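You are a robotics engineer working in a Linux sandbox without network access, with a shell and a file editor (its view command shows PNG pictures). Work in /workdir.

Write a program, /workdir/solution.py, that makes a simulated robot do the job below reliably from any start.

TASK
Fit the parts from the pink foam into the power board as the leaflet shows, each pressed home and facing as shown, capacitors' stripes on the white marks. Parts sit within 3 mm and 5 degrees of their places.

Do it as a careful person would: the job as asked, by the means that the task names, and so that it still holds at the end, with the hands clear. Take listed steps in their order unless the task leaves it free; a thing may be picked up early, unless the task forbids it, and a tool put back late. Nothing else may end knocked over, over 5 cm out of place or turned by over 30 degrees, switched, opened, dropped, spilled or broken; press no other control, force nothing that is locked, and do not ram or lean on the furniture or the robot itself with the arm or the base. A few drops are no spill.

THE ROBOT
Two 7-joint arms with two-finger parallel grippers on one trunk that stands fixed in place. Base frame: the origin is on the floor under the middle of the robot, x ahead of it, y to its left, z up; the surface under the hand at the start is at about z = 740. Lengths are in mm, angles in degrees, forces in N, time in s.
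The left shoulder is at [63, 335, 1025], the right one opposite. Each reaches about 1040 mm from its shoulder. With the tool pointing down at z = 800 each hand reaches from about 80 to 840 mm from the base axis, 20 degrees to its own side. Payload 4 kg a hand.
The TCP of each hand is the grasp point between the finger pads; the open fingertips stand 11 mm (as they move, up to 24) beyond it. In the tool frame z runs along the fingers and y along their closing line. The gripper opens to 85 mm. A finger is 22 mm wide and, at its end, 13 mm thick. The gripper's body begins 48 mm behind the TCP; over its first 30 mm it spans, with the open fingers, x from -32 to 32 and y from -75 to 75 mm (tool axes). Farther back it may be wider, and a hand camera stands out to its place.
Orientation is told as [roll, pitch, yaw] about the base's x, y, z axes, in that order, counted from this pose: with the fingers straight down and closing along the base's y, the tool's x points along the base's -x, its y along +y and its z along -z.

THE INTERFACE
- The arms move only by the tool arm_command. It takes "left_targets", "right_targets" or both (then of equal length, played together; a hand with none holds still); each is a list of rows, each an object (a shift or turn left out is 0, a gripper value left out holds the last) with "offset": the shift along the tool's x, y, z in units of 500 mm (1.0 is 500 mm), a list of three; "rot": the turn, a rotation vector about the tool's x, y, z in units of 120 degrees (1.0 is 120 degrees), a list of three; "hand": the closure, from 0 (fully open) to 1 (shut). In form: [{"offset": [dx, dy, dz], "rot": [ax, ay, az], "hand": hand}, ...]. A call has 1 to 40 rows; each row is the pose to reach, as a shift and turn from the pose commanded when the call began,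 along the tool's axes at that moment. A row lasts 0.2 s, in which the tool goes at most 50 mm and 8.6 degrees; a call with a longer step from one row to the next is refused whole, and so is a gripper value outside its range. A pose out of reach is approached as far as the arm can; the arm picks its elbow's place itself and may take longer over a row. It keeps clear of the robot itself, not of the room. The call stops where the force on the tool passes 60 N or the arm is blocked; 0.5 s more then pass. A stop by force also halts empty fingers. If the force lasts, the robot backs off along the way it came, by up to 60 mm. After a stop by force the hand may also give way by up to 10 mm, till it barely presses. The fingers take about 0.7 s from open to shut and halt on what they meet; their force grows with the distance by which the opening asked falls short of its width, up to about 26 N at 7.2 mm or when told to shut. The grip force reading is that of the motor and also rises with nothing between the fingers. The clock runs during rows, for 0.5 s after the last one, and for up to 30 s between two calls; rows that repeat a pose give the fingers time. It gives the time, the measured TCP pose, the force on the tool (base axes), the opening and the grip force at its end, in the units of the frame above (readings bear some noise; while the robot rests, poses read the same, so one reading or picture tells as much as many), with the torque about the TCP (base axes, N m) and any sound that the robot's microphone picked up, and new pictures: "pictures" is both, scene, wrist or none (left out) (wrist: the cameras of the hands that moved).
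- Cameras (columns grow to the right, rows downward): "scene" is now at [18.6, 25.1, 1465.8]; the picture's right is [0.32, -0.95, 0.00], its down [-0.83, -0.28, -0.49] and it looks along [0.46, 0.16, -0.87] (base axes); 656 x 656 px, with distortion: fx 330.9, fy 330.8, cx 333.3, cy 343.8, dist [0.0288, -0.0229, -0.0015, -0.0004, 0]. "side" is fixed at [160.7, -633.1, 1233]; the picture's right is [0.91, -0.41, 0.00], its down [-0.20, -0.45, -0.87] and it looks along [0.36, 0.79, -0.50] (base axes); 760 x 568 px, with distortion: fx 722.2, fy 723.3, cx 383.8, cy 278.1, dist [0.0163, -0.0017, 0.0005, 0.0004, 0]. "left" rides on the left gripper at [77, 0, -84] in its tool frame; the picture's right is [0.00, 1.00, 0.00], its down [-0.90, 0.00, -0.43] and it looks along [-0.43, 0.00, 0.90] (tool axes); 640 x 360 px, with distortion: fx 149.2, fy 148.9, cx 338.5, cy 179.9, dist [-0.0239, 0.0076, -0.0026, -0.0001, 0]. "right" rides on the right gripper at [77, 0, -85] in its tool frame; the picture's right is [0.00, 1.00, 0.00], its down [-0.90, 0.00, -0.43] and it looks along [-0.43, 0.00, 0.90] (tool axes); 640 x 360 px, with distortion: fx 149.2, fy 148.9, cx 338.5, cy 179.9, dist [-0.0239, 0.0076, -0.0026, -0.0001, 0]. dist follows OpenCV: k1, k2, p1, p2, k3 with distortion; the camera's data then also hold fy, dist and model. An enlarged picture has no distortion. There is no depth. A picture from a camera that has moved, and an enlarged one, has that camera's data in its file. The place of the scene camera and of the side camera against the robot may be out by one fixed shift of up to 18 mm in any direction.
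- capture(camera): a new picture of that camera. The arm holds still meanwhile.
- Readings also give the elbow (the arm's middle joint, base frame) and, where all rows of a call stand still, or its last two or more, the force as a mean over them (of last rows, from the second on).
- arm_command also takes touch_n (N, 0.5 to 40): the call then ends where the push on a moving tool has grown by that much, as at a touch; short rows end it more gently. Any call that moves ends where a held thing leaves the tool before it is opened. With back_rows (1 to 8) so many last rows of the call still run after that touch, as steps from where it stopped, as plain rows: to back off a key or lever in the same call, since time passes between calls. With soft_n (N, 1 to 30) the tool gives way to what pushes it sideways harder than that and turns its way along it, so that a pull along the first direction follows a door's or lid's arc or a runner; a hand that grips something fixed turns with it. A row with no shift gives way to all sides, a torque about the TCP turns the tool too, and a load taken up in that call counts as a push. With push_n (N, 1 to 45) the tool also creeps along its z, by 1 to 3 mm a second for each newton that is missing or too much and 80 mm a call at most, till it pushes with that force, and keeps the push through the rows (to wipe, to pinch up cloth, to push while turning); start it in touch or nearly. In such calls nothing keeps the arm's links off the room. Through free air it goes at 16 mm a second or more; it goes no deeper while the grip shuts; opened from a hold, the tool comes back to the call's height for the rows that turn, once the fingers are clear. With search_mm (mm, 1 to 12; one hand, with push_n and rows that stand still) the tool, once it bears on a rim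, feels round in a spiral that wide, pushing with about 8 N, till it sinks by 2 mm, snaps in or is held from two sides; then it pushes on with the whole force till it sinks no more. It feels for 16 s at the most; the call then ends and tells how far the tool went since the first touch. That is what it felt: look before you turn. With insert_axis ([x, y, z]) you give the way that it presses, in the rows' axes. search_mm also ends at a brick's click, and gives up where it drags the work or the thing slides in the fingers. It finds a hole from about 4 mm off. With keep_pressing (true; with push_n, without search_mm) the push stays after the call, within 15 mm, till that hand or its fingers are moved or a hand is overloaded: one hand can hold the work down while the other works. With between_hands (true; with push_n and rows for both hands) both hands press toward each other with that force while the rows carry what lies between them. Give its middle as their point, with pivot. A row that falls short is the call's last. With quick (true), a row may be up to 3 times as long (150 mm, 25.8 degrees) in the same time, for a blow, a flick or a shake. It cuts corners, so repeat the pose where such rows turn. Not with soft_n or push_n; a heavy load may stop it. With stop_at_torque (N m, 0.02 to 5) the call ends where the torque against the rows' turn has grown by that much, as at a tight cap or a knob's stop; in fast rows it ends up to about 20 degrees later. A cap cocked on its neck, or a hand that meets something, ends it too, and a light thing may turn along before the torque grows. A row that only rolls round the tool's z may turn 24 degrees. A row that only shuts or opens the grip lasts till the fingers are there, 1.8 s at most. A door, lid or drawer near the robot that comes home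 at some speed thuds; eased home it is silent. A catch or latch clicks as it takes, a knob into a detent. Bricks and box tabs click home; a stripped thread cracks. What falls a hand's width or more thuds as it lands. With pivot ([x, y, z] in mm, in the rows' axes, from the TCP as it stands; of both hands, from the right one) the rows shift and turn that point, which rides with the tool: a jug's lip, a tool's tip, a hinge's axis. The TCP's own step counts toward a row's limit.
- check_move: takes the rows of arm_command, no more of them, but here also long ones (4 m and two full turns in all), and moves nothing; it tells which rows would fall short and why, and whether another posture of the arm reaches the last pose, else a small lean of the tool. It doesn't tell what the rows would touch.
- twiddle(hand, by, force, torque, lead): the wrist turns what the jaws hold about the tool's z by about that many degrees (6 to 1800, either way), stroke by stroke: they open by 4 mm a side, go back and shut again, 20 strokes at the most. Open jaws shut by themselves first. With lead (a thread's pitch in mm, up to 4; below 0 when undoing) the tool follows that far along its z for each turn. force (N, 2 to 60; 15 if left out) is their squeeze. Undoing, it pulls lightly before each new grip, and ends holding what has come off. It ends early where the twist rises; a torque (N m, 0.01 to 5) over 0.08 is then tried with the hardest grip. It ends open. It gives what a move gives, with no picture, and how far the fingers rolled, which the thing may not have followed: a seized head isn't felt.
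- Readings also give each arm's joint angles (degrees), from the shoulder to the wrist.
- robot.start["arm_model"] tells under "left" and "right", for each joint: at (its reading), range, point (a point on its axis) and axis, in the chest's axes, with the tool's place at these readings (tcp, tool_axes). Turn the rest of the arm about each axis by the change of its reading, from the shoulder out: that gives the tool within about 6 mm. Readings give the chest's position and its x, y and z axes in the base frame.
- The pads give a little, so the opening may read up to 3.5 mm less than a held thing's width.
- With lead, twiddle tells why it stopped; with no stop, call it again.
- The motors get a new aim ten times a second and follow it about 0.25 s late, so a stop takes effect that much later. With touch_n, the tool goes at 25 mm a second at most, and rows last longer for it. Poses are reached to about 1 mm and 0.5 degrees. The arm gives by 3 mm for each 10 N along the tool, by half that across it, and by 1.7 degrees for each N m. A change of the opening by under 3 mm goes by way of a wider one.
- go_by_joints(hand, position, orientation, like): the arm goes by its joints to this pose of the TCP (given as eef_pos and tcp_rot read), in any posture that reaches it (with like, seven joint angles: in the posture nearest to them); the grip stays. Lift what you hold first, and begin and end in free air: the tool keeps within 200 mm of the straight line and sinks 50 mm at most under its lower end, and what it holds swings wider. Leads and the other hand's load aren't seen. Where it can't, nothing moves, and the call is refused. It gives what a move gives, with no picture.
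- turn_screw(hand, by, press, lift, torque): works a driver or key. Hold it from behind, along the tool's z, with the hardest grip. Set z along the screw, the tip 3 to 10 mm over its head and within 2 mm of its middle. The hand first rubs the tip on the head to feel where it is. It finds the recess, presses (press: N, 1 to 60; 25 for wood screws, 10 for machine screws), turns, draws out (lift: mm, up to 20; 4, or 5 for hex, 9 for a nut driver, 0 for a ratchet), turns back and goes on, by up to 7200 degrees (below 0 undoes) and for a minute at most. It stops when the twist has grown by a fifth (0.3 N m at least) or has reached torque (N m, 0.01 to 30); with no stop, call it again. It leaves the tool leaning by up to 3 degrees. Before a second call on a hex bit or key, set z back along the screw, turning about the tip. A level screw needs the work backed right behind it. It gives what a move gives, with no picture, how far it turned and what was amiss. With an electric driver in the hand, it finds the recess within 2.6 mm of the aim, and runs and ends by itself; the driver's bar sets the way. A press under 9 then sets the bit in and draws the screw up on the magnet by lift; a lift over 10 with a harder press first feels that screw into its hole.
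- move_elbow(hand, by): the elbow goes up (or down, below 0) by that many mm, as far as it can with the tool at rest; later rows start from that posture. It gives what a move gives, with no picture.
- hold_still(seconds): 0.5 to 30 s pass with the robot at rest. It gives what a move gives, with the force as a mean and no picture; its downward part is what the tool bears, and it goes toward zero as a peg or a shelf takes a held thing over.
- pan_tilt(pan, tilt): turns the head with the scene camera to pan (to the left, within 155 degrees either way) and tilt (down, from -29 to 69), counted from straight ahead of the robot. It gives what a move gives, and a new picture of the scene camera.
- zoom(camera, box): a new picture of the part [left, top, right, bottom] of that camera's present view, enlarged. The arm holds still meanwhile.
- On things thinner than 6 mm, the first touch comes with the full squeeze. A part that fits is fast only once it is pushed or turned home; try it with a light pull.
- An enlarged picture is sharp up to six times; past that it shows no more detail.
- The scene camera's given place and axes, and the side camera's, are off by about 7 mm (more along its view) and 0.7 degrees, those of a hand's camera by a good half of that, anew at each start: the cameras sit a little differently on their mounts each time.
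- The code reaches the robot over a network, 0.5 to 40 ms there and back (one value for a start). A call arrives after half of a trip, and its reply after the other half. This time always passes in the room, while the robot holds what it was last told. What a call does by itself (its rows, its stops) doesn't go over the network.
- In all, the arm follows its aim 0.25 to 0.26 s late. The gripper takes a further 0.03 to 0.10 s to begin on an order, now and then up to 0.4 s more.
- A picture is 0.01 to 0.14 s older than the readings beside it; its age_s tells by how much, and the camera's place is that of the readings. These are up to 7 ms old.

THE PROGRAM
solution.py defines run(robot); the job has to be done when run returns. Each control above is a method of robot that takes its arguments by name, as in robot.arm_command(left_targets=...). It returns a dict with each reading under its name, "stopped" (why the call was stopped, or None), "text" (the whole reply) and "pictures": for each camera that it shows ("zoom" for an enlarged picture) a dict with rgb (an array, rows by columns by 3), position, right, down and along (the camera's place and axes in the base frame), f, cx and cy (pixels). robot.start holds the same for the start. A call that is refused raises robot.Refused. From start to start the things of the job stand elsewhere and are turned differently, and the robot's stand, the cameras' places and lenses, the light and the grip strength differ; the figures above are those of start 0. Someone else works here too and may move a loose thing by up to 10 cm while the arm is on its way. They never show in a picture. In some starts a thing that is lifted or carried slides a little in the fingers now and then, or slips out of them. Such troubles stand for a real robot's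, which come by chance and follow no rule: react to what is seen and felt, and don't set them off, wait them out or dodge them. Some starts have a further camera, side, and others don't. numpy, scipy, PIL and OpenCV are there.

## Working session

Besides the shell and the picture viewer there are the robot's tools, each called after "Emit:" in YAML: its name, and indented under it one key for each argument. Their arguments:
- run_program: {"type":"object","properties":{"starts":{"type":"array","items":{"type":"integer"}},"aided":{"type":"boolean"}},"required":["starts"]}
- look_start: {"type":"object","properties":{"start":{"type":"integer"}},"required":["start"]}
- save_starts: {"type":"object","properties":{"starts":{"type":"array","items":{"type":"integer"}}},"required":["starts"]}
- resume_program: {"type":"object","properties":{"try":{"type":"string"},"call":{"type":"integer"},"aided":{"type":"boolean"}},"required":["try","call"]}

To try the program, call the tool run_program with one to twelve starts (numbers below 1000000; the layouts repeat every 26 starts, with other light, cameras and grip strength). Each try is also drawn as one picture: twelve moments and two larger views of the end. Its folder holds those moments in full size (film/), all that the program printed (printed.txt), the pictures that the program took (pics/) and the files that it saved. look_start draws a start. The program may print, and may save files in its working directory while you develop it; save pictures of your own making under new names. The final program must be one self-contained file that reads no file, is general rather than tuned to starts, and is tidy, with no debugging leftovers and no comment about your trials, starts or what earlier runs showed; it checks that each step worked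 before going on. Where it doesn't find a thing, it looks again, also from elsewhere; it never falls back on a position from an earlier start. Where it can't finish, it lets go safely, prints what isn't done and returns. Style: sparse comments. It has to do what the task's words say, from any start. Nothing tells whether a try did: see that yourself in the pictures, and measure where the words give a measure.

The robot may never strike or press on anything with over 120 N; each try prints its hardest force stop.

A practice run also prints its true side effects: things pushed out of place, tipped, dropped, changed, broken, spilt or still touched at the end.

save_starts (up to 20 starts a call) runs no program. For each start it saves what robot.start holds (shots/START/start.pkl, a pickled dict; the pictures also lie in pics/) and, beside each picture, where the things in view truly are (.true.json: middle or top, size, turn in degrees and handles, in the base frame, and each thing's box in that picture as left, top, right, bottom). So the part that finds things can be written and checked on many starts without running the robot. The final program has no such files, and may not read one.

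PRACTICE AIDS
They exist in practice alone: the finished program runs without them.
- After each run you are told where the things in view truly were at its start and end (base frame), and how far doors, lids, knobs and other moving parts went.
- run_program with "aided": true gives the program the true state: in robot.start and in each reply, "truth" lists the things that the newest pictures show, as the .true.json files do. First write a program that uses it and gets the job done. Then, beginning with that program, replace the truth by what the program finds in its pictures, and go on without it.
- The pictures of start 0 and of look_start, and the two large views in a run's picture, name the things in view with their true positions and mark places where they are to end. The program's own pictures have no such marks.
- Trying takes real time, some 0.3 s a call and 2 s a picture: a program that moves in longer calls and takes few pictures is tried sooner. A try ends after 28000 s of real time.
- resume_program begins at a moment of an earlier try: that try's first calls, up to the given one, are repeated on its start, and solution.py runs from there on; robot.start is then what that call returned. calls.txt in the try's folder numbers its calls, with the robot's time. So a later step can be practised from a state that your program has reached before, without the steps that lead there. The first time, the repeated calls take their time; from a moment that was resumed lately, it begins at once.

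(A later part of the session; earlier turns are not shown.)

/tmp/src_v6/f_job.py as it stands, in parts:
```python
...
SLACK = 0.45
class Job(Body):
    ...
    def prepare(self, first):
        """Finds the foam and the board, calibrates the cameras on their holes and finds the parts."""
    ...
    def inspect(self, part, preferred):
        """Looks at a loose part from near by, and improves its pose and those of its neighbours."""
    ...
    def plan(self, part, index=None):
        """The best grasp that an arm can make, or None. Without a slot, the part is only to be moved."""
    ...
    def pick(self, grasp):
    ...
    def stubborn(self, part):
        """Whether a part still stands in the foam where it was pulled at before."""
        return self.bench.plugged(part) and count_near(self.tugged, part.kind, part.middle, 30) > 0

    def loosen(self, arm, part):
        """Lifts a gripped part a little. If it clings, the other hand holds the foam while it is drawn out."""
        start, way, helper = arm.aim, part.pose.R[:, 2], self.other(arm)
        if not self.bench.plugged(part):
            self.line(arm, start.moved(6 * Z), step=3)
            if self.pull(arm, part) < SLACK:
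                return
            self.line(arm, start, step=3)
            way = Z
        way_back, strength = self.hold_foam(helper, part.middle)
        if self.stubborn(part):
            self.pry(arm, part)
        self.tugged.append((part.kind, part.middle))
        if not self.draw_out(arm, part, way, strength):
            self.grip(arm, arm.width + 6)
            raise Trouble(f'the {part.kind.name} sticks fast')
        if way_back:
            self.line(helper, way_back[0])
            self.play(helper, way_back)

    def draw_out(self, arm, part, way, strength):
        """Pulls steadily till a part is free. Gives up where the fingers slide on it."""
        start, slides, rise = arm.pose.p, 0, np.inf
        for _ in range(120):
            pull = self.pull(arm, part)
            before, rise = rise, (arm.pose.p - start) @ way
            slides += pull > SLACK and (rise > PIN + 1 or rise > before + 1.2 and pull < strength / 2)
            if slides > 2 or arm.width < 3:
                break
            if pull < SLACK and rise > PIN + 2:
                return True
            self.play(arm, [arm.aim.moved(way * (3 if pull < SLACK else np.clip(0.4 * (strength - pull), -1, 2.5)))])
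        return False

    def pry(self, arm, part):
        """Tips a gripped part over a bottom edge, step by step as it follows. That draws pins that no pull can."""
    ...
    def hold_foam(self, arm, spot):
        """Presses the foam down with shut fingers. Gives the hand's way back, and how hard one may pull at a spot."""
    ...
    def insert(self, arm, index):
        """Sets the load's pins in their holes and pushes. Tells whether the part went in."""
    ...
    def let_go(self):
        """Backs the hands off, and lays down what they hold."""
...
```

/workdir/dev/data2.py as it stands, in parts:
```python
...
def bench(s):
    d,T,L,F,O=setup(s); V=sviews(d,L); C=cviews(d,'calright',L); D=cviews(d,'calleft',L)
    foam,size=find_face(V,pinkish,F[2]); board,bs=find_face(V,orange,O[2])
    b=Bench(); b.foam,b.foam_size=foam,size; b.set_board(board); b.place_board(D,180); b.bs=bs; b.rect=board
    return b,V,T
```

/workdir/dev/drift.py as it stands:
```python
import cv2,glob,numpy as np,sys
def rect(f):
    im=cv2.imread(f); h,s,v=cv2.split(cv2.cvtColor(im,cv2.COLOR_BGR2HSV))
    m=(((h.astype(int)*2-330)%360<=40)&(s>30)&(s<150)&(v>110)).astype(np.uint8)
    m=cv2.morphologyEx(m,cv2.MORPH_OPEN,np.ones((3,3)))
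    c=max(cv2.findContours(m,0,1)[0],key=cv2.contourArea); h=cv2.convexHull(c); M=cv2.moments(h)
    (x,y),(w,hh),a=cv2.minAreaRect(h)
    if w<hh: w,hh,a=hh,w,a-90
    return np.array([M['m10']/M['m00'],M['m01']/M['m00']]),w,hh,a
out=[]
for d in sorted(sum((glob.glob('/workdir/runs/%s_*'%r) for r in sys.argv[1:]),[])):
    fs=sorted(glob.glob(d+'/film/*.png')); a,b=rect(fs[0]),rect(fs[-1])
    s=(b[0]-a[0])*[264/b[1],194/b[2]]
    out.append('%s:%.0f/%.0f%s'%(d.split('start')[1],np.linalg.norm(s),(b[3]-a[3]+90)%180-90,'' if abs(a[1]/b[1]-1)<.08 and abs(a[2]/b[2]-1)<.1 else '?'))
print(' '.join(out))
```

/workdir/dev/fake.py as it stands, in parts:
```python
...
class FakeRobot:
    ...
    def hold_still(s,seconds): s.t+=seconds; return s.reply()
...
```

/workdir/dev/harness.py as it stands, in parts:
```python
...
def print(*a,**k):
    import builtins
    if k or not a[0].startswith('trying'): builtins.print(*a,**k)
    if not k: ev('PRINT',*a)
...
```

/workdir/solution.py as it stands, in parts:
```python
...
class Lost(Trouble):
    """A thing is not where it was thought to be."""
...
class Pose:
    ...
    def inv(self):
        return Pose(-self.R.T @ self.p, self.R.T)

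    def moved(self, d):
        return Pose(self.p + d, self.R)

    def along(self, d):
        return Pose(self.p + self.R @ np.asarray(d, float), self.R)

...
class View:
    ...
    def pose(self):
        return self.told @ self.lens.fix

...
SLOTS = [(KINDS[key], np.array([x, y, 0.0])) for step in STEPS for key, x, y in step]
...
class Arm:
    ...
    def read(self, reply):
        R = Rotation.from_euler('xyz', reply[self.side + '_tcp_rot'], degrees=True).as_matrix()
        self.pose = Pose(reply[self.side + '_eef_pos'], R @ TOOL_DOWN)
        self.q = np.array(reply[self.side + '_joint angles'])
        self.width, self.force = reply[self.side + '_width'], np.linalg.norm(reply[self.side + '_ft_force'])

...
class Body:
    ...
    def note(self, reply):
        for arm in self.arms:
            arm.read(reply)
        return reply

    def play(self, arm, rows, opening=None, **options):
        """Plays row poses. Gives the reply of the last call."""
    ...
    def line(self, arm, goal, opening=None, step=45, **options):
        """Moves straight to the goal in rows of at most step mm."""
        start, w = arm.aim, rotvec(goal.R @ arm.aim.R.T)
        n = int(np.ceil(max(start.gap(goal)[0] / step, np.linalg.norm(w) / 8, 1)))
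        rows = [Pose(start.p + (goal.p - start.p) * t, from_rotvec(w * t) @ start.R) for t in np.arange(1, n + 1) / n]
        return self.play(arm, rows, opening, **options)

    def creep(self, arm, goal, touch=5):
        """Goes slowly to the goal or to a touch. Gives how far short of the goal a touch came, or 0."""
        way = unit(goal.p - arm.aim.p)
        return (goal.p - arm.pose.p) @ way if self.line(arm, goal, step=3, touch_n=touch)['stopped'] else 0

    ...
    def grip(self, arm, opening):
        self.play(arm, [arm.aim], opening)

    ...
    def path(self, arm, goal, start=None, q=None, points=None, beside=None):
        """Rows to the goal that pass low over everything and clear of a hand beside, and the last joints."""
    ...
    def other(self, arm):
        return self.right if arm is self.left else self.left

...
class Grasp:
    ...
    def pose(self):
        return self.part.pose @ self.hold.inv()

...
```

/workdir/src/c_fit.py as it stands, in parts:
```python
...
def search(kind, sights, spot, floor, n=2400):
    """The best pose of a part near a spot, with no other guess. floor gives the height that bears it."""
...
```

```bash
cd /workdir; cat dev/pulls.py; cat dev/spy.py | head -50; cat dev/x1.py | head -70; head -c 2500 runs/021_start21/printed.txt; ls -d runs/0[12]* | tr '\n' ' '; grep -n "^HOVER\|HOVER =" solution.py; sed -n 1640,1660p solution.py
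```

```text
import re,glob,sys
for d in sorted(glob.glob('/workdir/runs/%s_*'%sys.argv[1])):
    seq=[];hold=''
    def flush(why):
        global seq
        if len(seq)>5 or seq and 'TROUBLE' in why:
            z0=seq[0][2]
            s=seq if len(seq)<14 else seq[:6]+seq[6:-6][::max(1,len(seq)//8)]+seq[-6:]
            print(d[-11:],seq[0][0],len(seq),hold,' '.join('%.0f:%.1f'%(z-z0,p) for k,p,z,w in s),'w',seq[-1][3],'->',why[:40])
        seq=[]
    for l in open(d+'/events.txt'):
        m=re.search(r' pull (\w+) (\S+) z (\S+) w (\S+)',l)
        if m: seq.append((m[1],float(m[2]),float(m[3]),float(m[4])))
        elif ' hold ' in l: hold=' '.join(l.split()[4:7:2])
        else: flush(' '.join(l.split()[1:]))
"""Development wrapper: logs every call."""
import pickle, time, numpy as np
SKIP=('left_','right_','chest','head','clock','left joints','right joints','left pose','right pose')
class Spy:
    def __init__(s,robot):
        s.r=robot; s.start=robot.start; s.Refused=robot.Refused; s.n=0; s.zooms=0; s.clock=0; s.last=''; s.tag=None; s.f=open('log.txt','a'); s.t0=time.time(); s.truth=robot.start.get('truth')
        with open('start.pkl','wb') as f: pickle.dump(robot.start,f)
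    def log(s,*a): print(*a,file=s.f,flush=True)
    def __getattr__(s,name):
        fn=getattr(s.r,name)
        def call(**kw):
            try: r=fn(**kw)
            except s.Refused as e:
                s.log('REFUSED',name,e); raise
            s.n+=1; s.truth=r.get('truth',s.truth); s.clock=r.get('clock',s.clock); s.zooms+=name=='zoom'
            rec={k:v for k,v in r.items() if k not in('pictures','text')}
            rec['pics']={c:{k:v for k,v in p.items() if k!='rgb'} for c,p in r['pictures'].items()}
            rec.update(n=s.n,name=name,kw={k:v for k,v in kw.items() if not k.endswith('targets')},tag=s.tag)
            with open('recs.pkl','ab') as f: pickle.dump(rec,f)
            ex=[l[:110] for l in r['text'].split('\n') if not l.startswith(SKIP)]
            o=''
            for h in('left','right'):
                if h+'_targets' in kw or kw.get('hand')==h:
                    o+=f" {h[0].upper()}{len(kw.get(h+'_targets',[]))} {r[h+'_eef_pos']} {r[h+'_tcp_rot']} F{r.get(h+'_mean force',r[h+'_ft_force'])} w{r[h+'_width']} q{np.round(r[h+'_joint angles']).astype(int)}"
            if name=='zoom': ex=[kw['camera'],s.zooms]
            if 'push_n' in kw: s.last=' '.join(ex)[:170]
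            s.log(f"#{s.n} {name[:4]} t={r.get('clock','')} rt={time.time()-s.t0:.0f}",o,{k:v for k,v in kw.items() if k.endswith(('_n','_mm'))} or '',*ex)
            return r
        return call
from harness import *
import harness
def helper(job,part,L,R,force=6):
    b=job.bench; job.grip(R,0); b.loose.remove(part); pts=hand_points(0); opts=[]; relief=b.relief()
    for a,r in itertools.product(range(0,360,15),range(30,120,5)):
        place=part.middle*[1,1,0]+b.foam.p*Z+r*turn(Z,a)@X
        if (np.abs(b.foam.inv()(place)[:2])>b.foam_size/2-14).any(): continue
        for tilt,yaw,side in itertools.product((30,45),(0,90,-90),(0,45,-45)):
            Rm=turn(Z,a+side)@turn(Y,tilt)@upright(place,yaw).R; goal=Pose(place,Rm).along(-fingertip(0)*Z)
            if not R.reaches(goal): continue
            goal=goal.moved((b.foam.p[2]-goal(pts)[:,2].min())*Z)
            B=hand_boxes(L.width); gap=min(np.maximum(B[...,0]-s,s-B[...,1]).max(-1).min() for rise in(-15,0,45) for s in [L.aim.inv()(goal(pts)+rise*Z)[:,None]])
            if gap>8 and b.headroom(goal(pts),relief)>-.5: opts.append((r,goal))
        if len(opts)>400: break
    goal=job.first_reached(R,opts); print(len(opts),goal.p,goal.R[:,2],b.foam.inv()(goal((0,0,24))),b.foam.inv()(part.middle),flush=True)
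    job.travel(R,goal.moved(45*Z)); job.line(R,goal.moved(6*Z)); job.creep(R,goal.moved(-6*Z),5)
    job.line(R,R.aim.moved(-force*Z),step=3,touch_n=40)
def probe(job,L,R,part,tag):
    r=job.play(L,[L.aim]*3,touch_n=40); job.robot.capture(camera='scene')
    T=[(t['name'][:4],np.array(t.get('centre',t.get('middle')))) for t in job.robot.truth]
    T=[t for t in T if t[0]=='rect' or np.linalg.norm((t[1]-part.middle)[:2])<12]
    print(tag,L.pose.p,'F',np.array(r[L.side+'_mean force']),'R %.0f'%r[R.side+'_ft_force'][2],'w',L.width,*[x for t in T for x in t],flush=True)
def pull(job,L,R,force,n,wiggle=None,rows=10):
    z0=L.pose.p[2]; t0=job.robot.clock; out=[]
    for k in range(n):
        a=L.aim
        pre=[a.turned(turn(a.R@wiggle[0],s*wiggle[1]),a(L.tip)) for s in(1,-1,1,-1,0)] if wiggle else []
        r=job.play(L,pre+[a]*(rows-len(pre)),touch_n=40); F=-r[L.side+'_mean force'][2]
        out.append('%.0fs %.1fmm %.1fN'%(job.robot.clock-t0,L.pose.p[2]-z0,F))
        if L.pose.p[2]-z0>9: break
        job.play(L,[a.moved(np.clip((force-F)*0.4,-1,2.5)*Z)],touch_n=40)
    print(force,wiggle,' | '.join(out),'R %.0f'%r[R.side+'_ft_force'][2],flush=True)
412 [ 363.8 -175.9  777.5] [-0.5 -0.1 -0.9] [-60.   19.8   4. ] [-137.9   64.9   12.9]
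pressed [ 307.2 -258.1  787.9] F [0.7 0.3 0. ] R 21 w 26.2 rect [393. -95. 760.] line [ 307. -257.  762.]
5 None 3s 0.0mm -0.1N | 6s 0.2mm 5.0N | 9s 0.4mm 4.8N | 12s 0.5mm 4.6N | 16s 0.7mm 4.0N R 21
 [ 307.2 -257.9  788.6] F [ 0.4 -0.1 -5.7] R 22 w 26.2 rect [393. -95. 760.] line [ 307. -257.  763.]
9 None 3s 0.1mm 5.4N | 6s 0.4mm 8.4N | 9s 0.9mm 8.6N | 12s 1.2mm 8.4N | 16s 1.4mm 8.5N | 19s 1.8mm 8.9N R 21
 [ 307.1 -257.7  790.6] F [ 0.4  0.  -8.6] R 23 w 26.2 rect [393. -95. 760.] line [ 307. -257.  765.]
6 (array([0., 0., 1.]), 3) 2s 0.1mm 6.8N | 6s 0.3mm 6.3N | 9s 0.6mm 3.5N | 12s 1.2mm 6.1N R 22
 [ 306.9 -257.4  792.1] F [ 0.5  1.2 -5.3] R 22 w 26.2 rect [393. -95. 760.] line [ 307. -256.  766.]
Traceback (most recent call last):
  File "solution.py", line 9, in run
    pull(job,L,R,6,4,(X,3)); probe(job,L,R,part,'')
    ~~~~^^^^^^^^^^^^^^^^^^^
  File "/workdir/dev/x1.py", line 28, in pull
    r=job.play(L,pre+[a]*(rows-len(pre)),touch_n=40); F=-r[L.side+'_mean force'][2]
                                                         ~^^^^^^^^^^^^^^^^^^^^^^
KeyError: 'left_mean force'
runs/010_start27 runs/011_start1 runs/011_start9 runs/012_start1 runs/012_start10 runs/012_start13 runs/012_start15 runs/012_start16 runs/012_start19 runs/012_start2 runs/012_start20 runs/012_start21 runs/012_start22 runs/012_start24 runs/012_start9 runs/013_start1 runs/013_start10 runs/013_start20 runs/014_start10 runs/014_start2 runs/015_start9 runs/016_start1 runs/016_start10 runs/016_start13 runs/016_start15 runs/016_start16 runs/016_start19 runs/016_start2 runs/016_start20 runs/016_start21 runs/016_start22 runs/016_start24 runs/016_start9 runs/017_start13 runs/017_start15 runs/017_start16 runs/017_start21 runs/017_start24 runs/017_start3 runs/017_start4 runs/017_start5 runs/017_start6 runs/017_start7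 runs/017_start8 runs/017_start9 runs/018_start24 runs/019_start24 runs/020_start21 runs/021_start21 runs/022_start21 runs/023_start0 runs/023_start11 runs/023_start12 runs/023_start13 runs/023_start14 runs/023_start17 runs/023_start18 runs/023_start21 runs/023_start23 runs/023_start25 runs/023_start5 runs/023_start9 runs/024_start17 runs/025_start17 runs/026_start17 runs/027_start17 runs/028_start28 runs/028_start29 runs/028_start30 runs/028_start32 runs/028_start33 runs/028_start34 runs/028_start36 runs/028_start41 runs/028_start42 runs/028_start45 runs/028_start46 runs/028_start79 runs/029_start17 SURVEY = {'right': [(40, -250), (-140, -250), (-140, -20), (40, -20)], 'left': [(40, 200), (-140, 200), (-40, 450)]}
CALIBRATION = [(0, 0, 230, 0), (0, -25, 190, 90), (60, 22, 220, -50), (120, 0, 230, 0), (180, 20, 220, -50),
               (90, -25, 190, 90)]
INSPECTION = [(60, 75, 75), (60, -75, 75), (0, 0, 70)]
SLACK = 0.45


class Job(Body):
    def __init__(self, robot):
        super().__init__(robot)
        self.doubted, self.tugged, self.troubles = set(), [], 0
        # The last three come from pictures that show too little to compute with.
        self.mishaps = Trouble, robot.Refused, ValueError, IndexError, cv2.error

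    def ranked(self, options):
        """Options by their cost. After troubles they are shuffled a little, so that a failure is not repeated."""
        options = sorted(options, key=lambda option: option[0])
        ranks = np.arange(len(options)) + 2 * self.troubles * RANDOM.random(len(options))
        return [options[k][1:] for k in np.argsort(ranks)]

    # Finding things
```

```bash
cd /workdir; ls runs/*/events.txt | awk -F/ '{print substr($2,1,3)}' | uniq -c | tr '\n' ' '; echo; python3 - <<'E'
import re,glob,numpy as np
from collections import defaultdict
last=defaultdict(list); seqs=[]
for f in sorted(glob.glob('/workdir/runs/*/events.txt')):
    seq=[]
    for l in open(f):
        m=re.search(r' pull (\w+) (\S+) z (\S+) w (\S+)',l)
        if m: seq.append((m[1],float(m[2]),float(m[3]),float(m[4])))
        elif ' hold ' in l: pass
        else:
            if seq: seqs.append((f,seq,l))
            seq=[]
for f,s,l in seqs:
    if len(s)==1: last[s[0][0]].append(s[0][1])
for k,v in last.items(): print(k,len(v),np.round(np.percentile(v,[0,5,50,95,100]),2),'sd %.2f'%np.std(v))
print('multi, first reading and course')
n=0
for f,s,l in seqs:
    if len(s)>1 and (s[0][1]>0.45 or 'bulk' in s[0][0].lower()):
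        n+=1
        if n<45: print(f[14:27],s[0][0],' '.join('%.0f:%.1f'%(z-s[0][2],p) for k,p,z,w in (s if len(s)<12 else s[:6]+s[-5:])),'|',' '.join(l.split()[1:])[:40])
E
grep -n "HOVER" src/*.py | grep "= " | head -3; grep -n "^HOVER\|^[A-Z, ]*HOVER[A-Z, ]* =" src/*.py
```

```text
      2 014      12 016      12 017       1 018       1 020       1 021       1 022      12 023      12 028       3 034       1 035       4 036      12 038 
AC 47 [-0.18 -0.17 -0.02  0.16  0.24] sd 0.10
DC 39 [-0.27 -0.2  -0.05  0.14  0.18] sd 0.11
C4 55 [-0.24 -0.2  -0.02  0.17  0.23] sd 0.11
CX 98 [-1.71 -0.17 -0.03  0.15  0.28] sd 0.23
RY 41 [-0.2  -0.16 -0.02  0.09  0.2 ] sd 0.09
C3 85 [-0.27 -0.16 -0.02  0.17  0.22] sd 0.10
C2 123 [-0.23 -0.19 -0.05  0.15  0.21] sd 0.10
LF 72 [-0.22 -0.15  0.    0.17  0.25] sd 0.10
T2 37 [-0.28 -0.15  0.02  0.17  0.25] sd 0.11
T1 38 [-1.23 -0.34 -0.18  0.27  2.2 ] sd 0.53
HS 80 [-0.34 -0.29 -0.16  0.01  0.16] sd 0.10
C1 33 [-0.48 -0.43 -0.2  -0.06 -0.02] sd 0.11
multi, first reading and course
036_start69/e CX 0:0.5 2:1.8 4:3.2 9:-4.2 | TROUBLE in loosen Trouble the mains capa
src/e_grasp.py:5:PAD, HOVER, STROKE = 11, 45, 20
src/f_job.py:210:                rows, end = self.path(arm, goal.moved(HOVER * Z), start, q)
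src/f_job.py:221:                rows, q = self.path(arm, goal.moved(HOVER * Z), beside=other.aim)
src/e_grasp.py:5:PAD, HOVER, STROKE = 11, 45, 20
```

```bash
cd /workdir && cat > /tmp/e7.py <<'E'
p='/workdir/src/f_job.py'; s=open(p).read()
a=s.index("    def loosen(self, arm, part):"); b=s.index("    def draw_out(")
s=s[:a]+'''    def lifts_alone(self, arm, part, stages):
        """Lifts a gripped part in stages and weighs it. Goes back down if the foam comes along."""
        start = arm.aim
        for _ in range(stages):
            self.line(arm, arm.aim.moved(6 * Z), step=3)
            if self.pull(arm, part) > SLACK:
                self.creep(arm, start)
                return False
        return True

    def loosen(self, arm, part):
        """Lifts a gripped part a little. If it clings, the other hand holds the foam while it is drawn out."""
        plugged, helper = self.bench.plugged(part), self.other(arm)
        if not plugged and self.lifts_alone(arm, part, 1):
            return
        way_back, strength = self.hold_foam(helper, part.middle)
        if self.stubborn(part):
            self.pry(arm, part)
        self.tugged.append((part.kind, part.middle))
        if self.draw_out(arm, part, part.pose.R[:, 2] if plugged else Z, strength):
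            if way_back:
                self.line(helper, way_back[0])
                self.play(helper, way_back)
            if self.lifts_alone(arm, part, 3):
                return
        self.grip(arm, arm.width + 6)
        raise Lost(f'the {part.kind.name} sticks fast')

'''+s[b:]
open(p,'w').write(s)
E
python3 /tmp/e7.py && python3 dev/build.py /tmp/v7.py && cat /tmp/v7.py > /tmp/test7.py && cat >> /tmp/test7.py <<'E'


import sys
sys.path.insert(0, '/workdir/dev')
import spy
class Test(Job):
    fake = False
    def pull(self, arm, part):
        r = self.note(self.robot.hold_still(seconds=2))
        f = -r[arm.side + '_mean force'][2] - part.kind.weight
        print('  pull %.2f z %.1f w %.1f T %s helper %.0f' % (f, arm.pose.p[2], arm.width, r[arm.side + '_wrist_torque'], self.other(arm).force), flush=True)
        return f
    def draw_out(self, arm, part, way, strength):
        print(' draw_out fake', self.fake, 'strength %.1f' % strength)
        return True if self.fake else super().draw_out(arm, part, way, strength)
    def lifts_alone(self, arm, part, stages):
        print(' lifts_alone', stages)
        if self.fake:
            start = arm.aim
            self.pull(arm, part)
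            for _ in range(4):
                self.line(arm, arm.aim.moved(6 * Z), step=3)
                self.pull(arm, part)
            print('  short', self.creep(arm, start))
            print(' now the real check')
        return super().lifts_alone(arm, part, stages)
def run(robot):
    job = Test(robot)
    job.prepare(True)
    b = job.bench
    parts = sorted((p for p in b.loose if b.plugged(p)), key=lambda p: ('bulk' not in p.kind.name, 'rectifier' in p.kind.name))
    print([p.kind.name for p in parts], 'foam', b.foam.p, b.foam.R[0])
    part = parts[0]
    index = [k for k, s in enumerate(SLOTS) if s[0] is part.kind][0]
    for job.fake in (True, False):
        try:
            job.tugged = []
            job.inspect(part, job.left)
            grasp = job.plan(part, index)
            print(part.kind.name, 'weight %.2f' % part.kind.weight, grasp.role, b.foam.inv()(part.middle))
            job.pick(grasp)
            print('picked'); break
        except job.mishaps as trouble:
            print('trouble', trouble)
            job.let_go()
E
cp /tmp/test7.py solution.py; grep -n "def search_again" -A32 /tmp/v7.py; grep -n "def prepare" -A28 /tmp/v7.py; grep -n "def inspect" -A28 /tmp/v7.py
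```

```text
2336 lines; long: 0
1734:    def search_again(self):
1735-        """Looks over the whole bench anew, from somewhat elsewhere."""
1736-        bench, views = self.bench, self.overview(RANDOM.uniform((-40, -60, -50), (20, 60, 0)))
1737-        seen, size = find_face(views, orange, bench.board.p[2]) or (bench.board, BOARD_SIZE)
1738-        twist = wrap(2 * heading(bench.board.R.T @ seen.R[:, np.argmax(size)])) / 2
1739-        moved = np.allclose(sorted(size), sorted(BOARD_SIZE), atol=12) and \
1740-            (abs(twist) > 2 or np.linalg.norm(seen.p - bench.board.p) > 4)
1741-        if moved:
1742-            bench.board = Pose(seen.p, turn(Z, twist) @ bench.board.R)
1743-        self.take_stock(views)
1744-        if moved:
1745-            bench.place_board(self.circle(self.left, bench.board.p, CALIBRATION[::2]), 6)
1746-
1747-    def inspect(self, part, preferred):
1748-        """Looks at a loose part from near by, and improves its pose and those of its neighbours."""
1749-        spot, skyline, points = part.middle, self.bench.skyline(), hand_points(60)
1750-        stands = itertools.product(self.arms, (0, 20, -20, 35), range(-180, 180, 30))
1751-        for arm, tilt, yaw in self.ranked((abs(tilt) + abs(yaw) / 20 + 25 * (arm is not preferred), arm, tilt, yaw)
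1752-                                          for arm, tilt, yaw in stands):
1753-            R = turn(unit(np.cross(spot - arm.chain.shoulder, Z)), tilt) @ turn(Z, yaw) @ levelled(arm.aim).R
1754-            poses = [Pose(spot - R @ offset, R) for offset in INSPECTION]
1755-            lacks = [max(-self.bench.headroom(pose(points), skyline), 0) for pose in poses]
1756-            poses = [pose.moved(lack * Z) for pose, lack in zip(poses, lacks)]
1757-            if max(lacks) < 45 and all(arm.reaches(pose, 225) for pose in poses):
1758-                rows, q = self.path(arm, poses[0], points=points)
1759-                if rows and arm.route(poses[1:], poses[0], q)[0]:
1760-                    break
1761-        else:
1762-            self.forget(part, 'is out of reach')
1763-        self.park(self.other(arm))
1764-        views = []
1765-        for pose in poses:
1766-            self.travel(arm, pose, 60)
1705:    def prepare(self, first):
1706-        """Finds the foam and the board, calibrates the cameras on their holes and finds the parts."""
1707-        bench = self.bench
1708-        bench.foam, bench.foam_size = self.find_foam(first and self.robot.start['pictures']['scene'])
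1709-        for arm in self.arms:
1710-            if first and arm.twisted():
1711-                self.untwist(arm)
1712-        views = self.overview(np.zeros(3) if first else RANDOM.uniform((-60, -60, 0), (40, 150, 40)))
1713-        board = find_face(views, orange, bench.table + BOARD_RISE)
1714-        if not board:
1715-            raise Trouble('the board was not found')
1716-        bench.set_board(board[0])
1717-        close = {}
1718-        for arm, face, ground in ((self.left, bench.board, printed_board), (self.right, bench.foam, pinkish)):
1719-            close[arm] = self.circle(arm, face.p, CALIBRATION)
1720-            face.p[2] = calibrate(close[arm] + [view for view in views if view.lens is arm.lens], face.p, ground)
1721-        bench.table = (bench.foam.p[2] - FOAM_RISE + bench.board.p[2] - BOARD_RISE) / 2
1722-        bench.place_board(close[self.left], 180)
1723-        self.take_stock(views)
1724-
1725-    def take_stock(self, views):
1726-        bench = self.bench
1727-        bench.foam, bench.foam_size = find_face(views, pinkish, bench.foam.p[2]) or (bench.foam, bench.foam_size)
1728-        bench.set_board(bench.board)
1729-        survey = Survey(bench, views)
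1730-        survey.map_obstacles()
1731-        survey.find_parts()
1732-        survey.map_obstacles()
1733-
1747:    def inspect(self, part, preferred):
1748-        """Looks at a loose part from near by, and improves its pose and those of its neighbours."""
1749-        spot, skyline, points = part.middle, self.bench.skyline(), hand_points(60)
1750-        stands = itertools.product(self.arms, (0, 20, -20, 35), range(-180, 180, 30))
1751-        for arm, tilt, yaw in self.ranked((abs(tilt) + abs(yaw) / 20 + 25 * (arm is not preferred), arm, tilt, yaw)
1752-                                          for arm, tilt, yaw in stands):
1753-            R = turn(unit(np.cross(spot - arm.chain.shoulder, Z)), tilt) @ turn(Z, yaw) @ levelled(arm.aim).R
1754-            poses = [Pose(spot - R @ offset, R) for offset in INSPECTION]
1755-            lacks = [max(-self.bench.headroom(pose(points), skyline), 0) for pose in poses]
1756-            poses = [pose.moved(lack * Z) for pose, lack in zip(poses, lacks)]
1757-            if max(lacks) < 45 and all(arm.reaches(pose, 225) for pose in poses):
1758-                rows, q = self.path(arm, poses[0], points=points)
1759-                if rows and arm.route(poses[1:], poses[0], q)[0]:
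1760-                    break
1761-        else:
1762-            self.forget(part, 'is out of reach')
1763-        self.park(self.other(arm))
1764-        views = []
1765-        for pose in poses:
1766-            self.travel(arm, pose, 60)
1767-            views.append(self.look(arm, spot))
1768-        self.raise_elbow(arm)
1769-        self.recognise(part, views)
1770-
1771-    def forget(self, part, why):
1772-        self.bench.phantoms.append((part.kind, part.middle))
1773-        self.bench.loose.remove(part)
1774-        raise Lost(f'the {part.kind.name} {why}')
1775-
```

Emit:
run_program:
  starts: [438,440,442]

```text
start 438: the program ran to its end; ended at 230 s after 145 calls; force stops 0; side effects: none; picture: runs/053_start438/film.png
truly, at the start (base frame, mm): bare power board middle [487.0, 248.0, 755.0], turned 66.0 degrees; mains connector middle [349.0, -238.0, 745.0], turned 62.0 degrees; output connector middle [649.0, 41.0, 745.0], turned -107.0 degrees; mains capacitor middle [325.0, -7.0, 745.0], turned 32.0 degrees; mains capacitor middle [324.0, -97.0, 752.0], turned -7.0 degrees; film capacitor middle [624.0, -242.0, 744.0], turned 160.0 degrees; relay middle [346.0, -178.0, 747.0], turned -76.0 degrees; rectifier middle [494.0, -95.0, 760.0], turned -90.0 degrees; electrolytic capacitor middle [471.0, 29.0, 746.0], turned -1.0 degrees; electrolytic capacitor middle [323.0, -132.0, 747.0], turned 13.0 degrees; electrolytic capacitor middle [350.0, -299.0, 748.0], turned -162.0 degrees; electrolytic capacitor middle [452.0, 53.0, 748.0], turned -73.0 degrees; electrolytic capacitor middle [477.0, -278.0, 748.0], turned 75.0 degrees; line choke middle [330.0, -71.0, 749.0], turned 173.0 degrees; line choke middle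 [334.0, -317.0, 749.0], turned 21.0 degrees; standby transformer middle [656.0, -14.0, 751.0], turned -110.0 degrees
truly, at the end (base frame, mm): bare power board middle [487.0, 248.0, 755.0], turned 66.0 degrees; mains connector middle [349.0, -238.0, 745.0], turned 62.0 degrees; output connector middle [649.0, 41.0, 745.0], turned -107.0 degrees; mains capacitor middle [315.0, -8.0, 745.0], turned 12.0 degrees; mains capacitor middle [324.0, -97.0, 752.0], turned -7.0 degrees; film capacitor middle [624.0, -242.0, 744.0], turned 160.0 degrees; relay middle [345.0, -178.0, 747.0], turned -79.0 degrees; rectifier middle [475.0, -95.0, 760.0], turned -83.0 degrees; electrolytic capacitor middle [470.0, 31.0, 747.0], turned 0.0 degrees; electrolytic capacitor middle [323.0, -132.0, 747.0], turned 13.0 degrees; electrolytic capacitor middle [350.0, -299.0, 748.0], turned -162.0 degrees; electrolytic capacitor middle [452.0, 53.0, 748.0], turned -73.0 degrees; electrolytic capacitor middle [475.0, -285.0, 748.0], turned 76.0 degrees; line choke middle [325.0, -72.0, 749.0], turned -178.0 degrees; line choke middle [334.0, -317.0, 749.0], turned 21.0 degrees; standby transformer middle [656.0, -14.0, 751.0], turned -110.0 degrees
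['bulk capacitor', 'main transformer', 'rectifier'] foam [ 474.87886397 -120.46116244  753.16316623] [ 0.99993395 -0.01149349  0.        ]
bulk capacitor weight 0.57 fit [  65.04598866 -117.43178364   20.22913219]
 draw_out fake True strength 6.6
 lifts_alone 3
  pull -2.30 z 804.0 w 29.6 T [-0.15, 0.56, 0.06] helper 1
  pull 1.21 z 809.2 w 29.6 T [-0.1, 0.61, 0.12] helper 1
  pull 1.57 z 814.9 w 29.6 T [-0.09, 0.09, -0.06] helper 1
  pull 1.75 z 820.4 w 29.6 T [0.24, -0.71, -0.05] helper 1
  pull 1.75 z 826.7 w 29.6 T [0.08, -0.82, 0.04] helper 1
  short 7.908687244035574
 now the real check
  pull 0.55 z 816.9 w 29.6 T [0.0, 0.22, 0.02] helper 1
trouble the bulk capacitor sticks fast
bulk capacitor weight 0.57 fit [  65.04103776 -117.16617495   20.13647239]
 draw_out fake False strength 6.2
  pull -1.91 z 803.7 w 29.6 T [0.76, -1.37, -0.06] helper 12
  pull -0.80 z 807.0 w 29.6 T [-0.35, 0.6, 0.03] helper 12
  pull 0.13 z 809.9 w 29.6 T [0.0, 0.18, 0.04] helper 11
  pull -0.06 z 812.9 w 29.6 T [-0.75, 1.21, 0.12] helper 12
 lifts_alone 3
  pull 1.54 z 817.5 w 29.6 T [0.38, -0.68, -0.3] helper 1
trouble the bulk capacitor sticks fast

start 440: the program ran to its end; ended at 179 s after 111 calls; force stops 0; side effects: pb bulk0 is still touched; picture: runs/053_start440/film.png
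truly, at the start (base frame, mm): bare power board middle [407.0, 123.0, 755.0], turned -88.0 degrees; mains connector middle [574.0, -208.0, 745.0], turned 90.0 degrees; output connector middle [273.0, -155.0, 745.0], turned 136.0 degrees; mains capacitor middle [263.0, -319.0, 745.0], turned -75.0 degrees; mains capacitor middle [339.0, -410.0, 745.0], turned 110.0 degrees; film capacitor middle [313.0, -353.0, 749.0], turned -102.0 degrees; relay middle [559.0, -375.0, 747.0], turned 14.0 degrees; rectifier middle [443.0, -195.0, 760.0], turned -90.0 degrees; electrolytic capacitor middle [568.0, -65.0, 747.0], turned 33.0 degrees; electrolytic capacitor middle [558.0, -311.0, 747.0], turned 58.0 degrees; electrolytic capacitor middle [598.0, 89.0, 748.0], turned -42.0 degrees; electrolytic capacitor middle [550.0, 12.0, 748.0], turned 138.0 degrees; electrolytic capacitor middle [352.0, -64.0, 748.0], turned -38.0 degrees; line choke middle [355.0, -259.0, 762.0], turned 83.0 degrees; line choke middle [453.0, -65.0, 749.0], turned 171.0 degrees; standby transformer middle [598.0, -254.0, 751.0], turned -5.0 degrees
truly, at the end (base frame, mm): bare power board middle [407.0, 123.0, 755.0], turned -88.0 degrees; mains connector middle [574.0, -208.0, 745.0], turned 90.0 degrees; output connector middle [273.0, -155.0, 745.0], turned 136.0 degrees; mains capacitor middle [263.0, -319.0, 745.0], turned -75.0 degrees; mains capacitor middle [339.0, -410.0, 745.0], turned 110.0 degrees; film capacitor middle [312.0, -353.0, 749.0], turned -101.0 degrees; relay middle [559.0, -375.0, 747.0], turned 14.0 degrees; rectifier middle [443.0, -196.0, 760.0], turned -90.0 degrees; electrolytic capacitor middle [568.0, -65.0, 747.0], turned 33.0 degrees; electrolytic capacitor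 middle [558.0, -311.0, 747.0], turned 58.0 degrees; electrolytic capacitor middle [598.0, 89.0, 748.0], turned -42.0 degrees; electrolytic capacitor middle [550.0, 12.0, 748.0], turned 138.0 degrees; electrolytic capacitor middle [352.0, -64.0, 748.0], turned -38.0 degrees; line choke middle [355.0, -259.0, 762.0], turned 82.0 degrees; line choke middle [453.0, -65.0, 749.0], turned 171.0 degrees; standby transformer middle [598.0, -254.0, 751.0], turned -5.0 degrees
['bulk capacitor', 'line choke', 'rectifier'] foam [ 424.00384339 -220.99318093  753.23333804] [9.99999636e-01 8.52792972e-04 0.00000000e+00]
bulk capacitor weight 0.57 fit [ 67.12154414 -90.77612181  21.03987961]
 draw_out fake True strength 5.5
 lifts_alone 3
  pull -0.70 z 804.6 w 29.6 T [0.0, 0.01, 0.01] helper 1
  pull -0.15 z 810.1 w 29.6 T [0.02, 0.01, -0.04] helper 1
  pull -0.17 z 816.4 w 29.6 T [-0.02, -0.03, 0.06] helper 1
  pull -0.17 z 822.2 w 29.6 T [0.0, 0.0, 0.01] helper 1
  pull -0.03 z 828.9 w 29.6 T [-0.03, 0.01, -0.01] helper 1
  short -0.20000000000004547
 now the real check
  pull -0.28 z 810.3 w 29.6 T [0.0, 0.02, 0.0] helper 1
  pull -0.26 z 816.5 w 29.6 T [0.02, 0.04, -0.02] helper 1
  pull -0.20 z 822.8 w 29.6 T [0.0, -0.01, -0.03] helper 1
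picked

start 442: the program ran to its end; ended at 239 s after 162 calls; force stops 0; side effects: pb mains0 is still touched; picture: runs/053_start442/film.png
truly, at the start (base frame, mm): bare power board middle [434.0, 380.0, 755.0], turned -143.0 degrees; mains connector middle [585.0, 53.0, 745.0], turned -49.0 degrees; output connector middle [291.0, 68.0, 745.0], turned -157.0 degrees; mains capacitor middle [356.0, -156.0, 759.0], turned -28.0 degrees; mains capacitor middle [554.0, 177.0, 745.0], turned -67.0 degrees; film capacitor middle [310.0, -204.0, 744.0], turned 28.0 degrees; relay middle [593.0, -47.0, 747.0], turned -101.0 degrees; rectifier middle [443.0, 5.0, 760.0], turned -90.0 degrees; electrolytic capacitor middle [520.0, 30.0, 761.0], turned -90.0 degrees; electrolytic capacitor middle [449.0, 145.0, 747.0], turned 79.0 degrees; electrolytic capacitor middle [266.0, 24.0, 748.0], turned 142.0 degrees; electrolytic capacitor middle [307.0, 140.0, 748.0], turned 120.0 degrees; electrolytic capacitor middle [485.0, 166.0, 748.0], turned 96.0 degrees; line choke middle [301.0, -5.0, 749.0], turned -80.0 degrees; line choke middle [366.0, -200.0, 749.0], turned 35.0 degrees; standby transformer middle [551.0, -53.0, 751.0], turned 56.0 degrees
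truly, at the end (base frame, mm): bare power board middle [434.0, 380.0, 755.0], turned -143.0 degrees; mains connector middle [585.0, 53.0, 745.0], turned -49.0 degrees; output connector middle [291.0, 68.0, 745.0], turned -157.0 degrees; mains capacitor middle [359.0, -157.0, 795.0], turned -27.0 degrees; mains capacitor middle [554.0, 177.0, 745.0], turned -67.0 degrees; film capacitor middle [310.0, -204.0, 744.0], turned 28.0 degrees; relay middle [593.0, -47.0, 747.0], turned -101.0 degrees; rectifier middle [443.0, 4.0, 760.0], turned -90.0 degrees; electrolytic capacitor middle [520.0, 30.0, 761.0], turned -90.0 degrees; electrolytic capacitor middle [449.0, 145.0, 747.0], turned 79.0 degrees; electrolytic capacitor middle [266.0, 24.0, 748.0], turned 142.0 degrees; electrolytic capacitor middle [307.0, 140.0, 748.0], turned 120.0 degrees; electrolytic capacitor middle [485.0, 166.0, 748.0], turned 96.0 degrees; line choke middle [301.0, -5.0, 749.0], turned -80.0 degrees; line choke middle [366.0, -200.0, 749.0], turned 35.0 degrees; standby transformer middle [551.0, -53.0, 751.0], turned 56.0 degrees
['mains capacitor', 'blue capacitor', 'rectifier'] foam [423.         -20.         753.08337743] [ 1.11022302e-16 -1.00000000e+00  0.00000000e+00]
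mains capacitor weight 0.07 fit [-135.65002743   67.13409345    9.5780202 ]
 draw_out fake True strength 6.4
 lifts_alone 3
  pull -0.34 z 783.9 w 21.9 T [-0.01, -0.01, 0.03] helper 1
  pull 1.17 z 789.7 w 21.9 T [0.04, -0.03, -0.01] helper 1
  pull 1.22 z 795.3 w 21.9 T [-0.13, 0.02, 0.03] helper 0
  pull 1.33 z 800.8 w 21.9 T [-0.02, 0.01, 0.01] helper 0
  pull 1.17 z 807.4 w 21.9 T [0.04, 0.0, -0.04] helper 1
  short 0
 now the real check
  pull 0.93 z 790.1 w 21.9 T [0.04, -0.04, 0.0] helper 1
trouble the mains capacitor sticks fast
mains capacitor weight 0.07 fit [-135.85282741   64.75138682    9.35478104]
 draw_out fake False strength 6.6
  pull -0.08 z 783.8 w 21.9 T [0.01, -0.06, -0.01] helper 15
  pull 7.63 z 784.4 w 21.9 T [0.05, -0.1, 0.01] helper 16
  pull 5.47 z 784.8 w 21.9 T [-0.01, -0.05, 0.0] helper 15
  pull 4.16 z 785.2 w 21.9 T [0.0, -0.03, 0.02] helper 15
  pull 5.32 z 785.6 w 21.9 T [0.02, -0.03, 0.0] helper 16
  pull 7.86 z 786.3 w 21.9 T [0.1, -0.07, -0.04] helper 15
  pull 6.03 z 786.7 w 21.9 T [0.02, -0.06, -0.03] helper 15
  pull 4.41 z 786.9 w 21.9 T [0.0, -0.07, -0.03] helper 16
  pull 5.90 z 787.3 w 21.9 T [-0.01, -0.05, 0.02] helper 15
  pull 5.96 z 788.1 w 21.9 T [-0.01, -0.14, 0.01] helper 15
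  pull -0.27 z 789.8 w 21.9 T [-0.01, 0.01, 0.02] helper 15
  pull -0.08 z 792.0 w 21.9 T [0.0, -0.04, -0.05] helper 15
 lifts_alone 3
  pull -0.03 z 798.5 w 21.9 T [-0.01, 0.01, 0.01] helper 0
  pull 0.09 z 804.4 w 21.9 T [0.05, -0.01, -0.01] helper 0
  pull -0.02 z 810.2 w 21.9 T [0.02, 0.04, 0.04] helper 2
picked
```

```bash
cd /workdir && cp /tmp/solution_v6.py solution.py; for d in runs/053_*; do echo == $d; cat $d/printed.txt; done; python3 dev/drift.py 053
```

```text
== runs/053_start438
['bulk capacitor', 'main transformer', 'rectifier'] foam [ 474.87886397 -120.46116244  753.16316623] [ 0.99993395 -0.01149349  0.        ]
bulk capacitor weight 0.57 fit [  65.04598866 -117.43178364   20.22913219]
 draw_out fake True strength 6.6
 lifts_alone 3
  pull -2.30 z 804.0 w 29.6 T [-0.15, 0.56, 0.06] helper 1
  pull 1.21 z 809.2 w 29.6 T [-0.1, 0.61, 0.12] helper 1
  pull 1.57 z 814.9 w 29.6 T [-0.09, 0.09, -0.06] helper 1
  pull 1.75 z 820.4 w 29.6 T [0.24, -0.71, -0.05] helper 1
  pull 1.75 z 826.7 w 29.6 T [0.08, -0.82, 0.04] helper 1
  short 7.908687244035574
 now the real check
  pull 0.55 z 816.9 w 29.6 T [0.0, 0.22, 0.02] helper 1
trouble the bulk capacitor sticks fast
bulk capacitor weight 0.57 fit [  65.04103776 -117.16617495   20.13647239]
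 draw_out fake False strength 6.2
  pull -1.91 z 803.7 w 29.6 T [0.76, -1.37, -0.06] helper 12
  pull -0.80 z 807.0 w 29.6 T [-0.35, 0.6, 0.03] helper 12
  pull 0.13 z 809.9 w 29.6 T [0.0, 0.18, 0.04] helper 11
  pull -0.06 z 812.9 w 29.6 T [-0.75, 1.21, 0.12] helper 12
 lifts_alone 3
  pull 1.54 z 817.5 w 29.6 T [0.38, -0.68, -0.3] helper 1
trouble the bulk capacitor sticks fast
== runs/053_start440
['bulk capacitor', 'line choke', 'rectifier'] foam [ 424.00384339 -220.99318093  753.23333804] [9.99999636e-01 8.52792972e-04 0.00000000e+00]
bulk capacitor weight 0.57 fit [ 67.12154414 -90.77612181  21.03987961]
 draw_out fake True strength 5.5
 lifts_alone 3
  pull -0.70 z 804.6 w 29.6 T [0.0, 0.01, 0.01] helper 1
  pull -0.15 z 810.1 w 29.6 T [0.02, 0.01, -0.04] helper 1
  pull -0.17 z 816.4 w 29.6 T [-0.02, -0.03, 0.06] helper 1
  pull -0.17 z 822.2 w 29.6 T [0.0, 0.0, 0.01] helper 1
  pull -0.03 z 828.9 w 29.6 T [-0.03, 0.01, -0.01] helper 1
  short -0.20000000000004547
 now the real check
  pull -0.28 z 810.3 w 29.6 T [0.0, 0.02, 0.0] helper 1
  pull -0.26 z 816.5 w 29.6 T [0.02, 0.04, -0.02] helper 1
  pull -0.20 z 822.8 w 29.6 T [0.0, -0.01, -0.03] helper 1
picked
== runs/053_start442
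['mains capacitor', 'blue capacitor', 'rectifier'] foam [423.         -20.         753.08337743] [ 1.11022302e-16 -1.00000000e+00  0.00000000e+00]
mains capacitor weight 0.07 fit [-135.65002743   67.13409345    9.5780202 ]
 draw_out fake True strength 6.4
 lifts_alone 3
  pull -0.34 z 783.9 w 21.9 T [-0.01, -0.01, 0.03] helper 1
  pull 1.17 z 789.7 w 21.9 T [0.04, -0.03, -0.01] helper 1
  pull 1.22 z 795.3 w 21.9 T [-0.13, 0.02, 0.03] helper 0
  pull 1.33 z 800.8 w 21.9 T [-0.02, 0.01, 0.01] helper 0
  pull 1.17 z 807.4 w 21.9 T [0.04, 0.0, -0.04] helper 1
  short 0
 now the real check
  pull 0.93 z 790.1 w 21.9 T [0.04, -0.04, 0.0] helper 1
trouble the mains capacitor sticks fast
mains capacitor weight 0.07 fit [-135.85282741   64.75138682    9.35478104]
 draw_out fake False strength 6.6
  pull -0.08 z 783.8 w 21.9 T [0.01, -0.06, -0.01] helper 15
  pull 7.63 z 784.4 w 21.9 T [0.05, -0.1, 0.01] helper 16
  pull 5.47 z 784.8 w 21.9 T [-0.01, -0.05, 0.0] helper 15
  pull 4.16 z 785.2 w 21.9 T [0.0, -0.03, 0.02] helper 15
  pull 5.32 z 785.6 w 21.9 T [0.02, -0.03, 0.0] helper 16
  pull 7.86 z 786.3 w 21.9 T [0.1, -0.07, -0.04] helper 15
  pull 6.03 z 786.7 w 21.9 T [0.02, -0.06, -0.03] helper 15
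  pull 4.41 z 786.9 w 21.9 T [0.0, -0.07, -0.03] helper 16
  pull 5.90 z 787.3 w 21.9 T [-0.01, -0.05, 0.02] helper 15
  pull 5.96 z 788.1 w 21.9 T [-0.01, -0.14, 0.01] helper 15
  pull -0.27 z 789.8 w 21.9 T [-0.01, 0.01, 0.02] helper 15
  pull -0.08 z 792.0 w 21.9 T [0.0, -0.04, -0.05] helper 15
 lifts_alone 3
  pull -0.03 z 798.5 w 21.9 T [-0.01, 0.01, 0.01] helper 0
  pull 0.09 z 804.4 w 21.9 T [0.05, -0.01, -0.01] helper 0
  pull -0.02 z 810.2 w 21.9 T [0.02, 0.04, 0.04] helper 2
pickedTraceback (most recent call last):
  File "/workdir/dev/drift.py", line 12, in <module>
    fs=sorted(glob.glob(d+'/film/*.png')); a,b=rect(fs[0]),rect(fs[-1])
                                                           ~~~~^^^^^^^^
  File "/workdir/dev/drift.py", line 6, in rect
    c=max(cv2.findContours(m,0,1)[0],key=cv2.contourArea); h=cv2.convexHull(c); M=cv2.moments(h)
ValueError: max() iterable argument is empty
```

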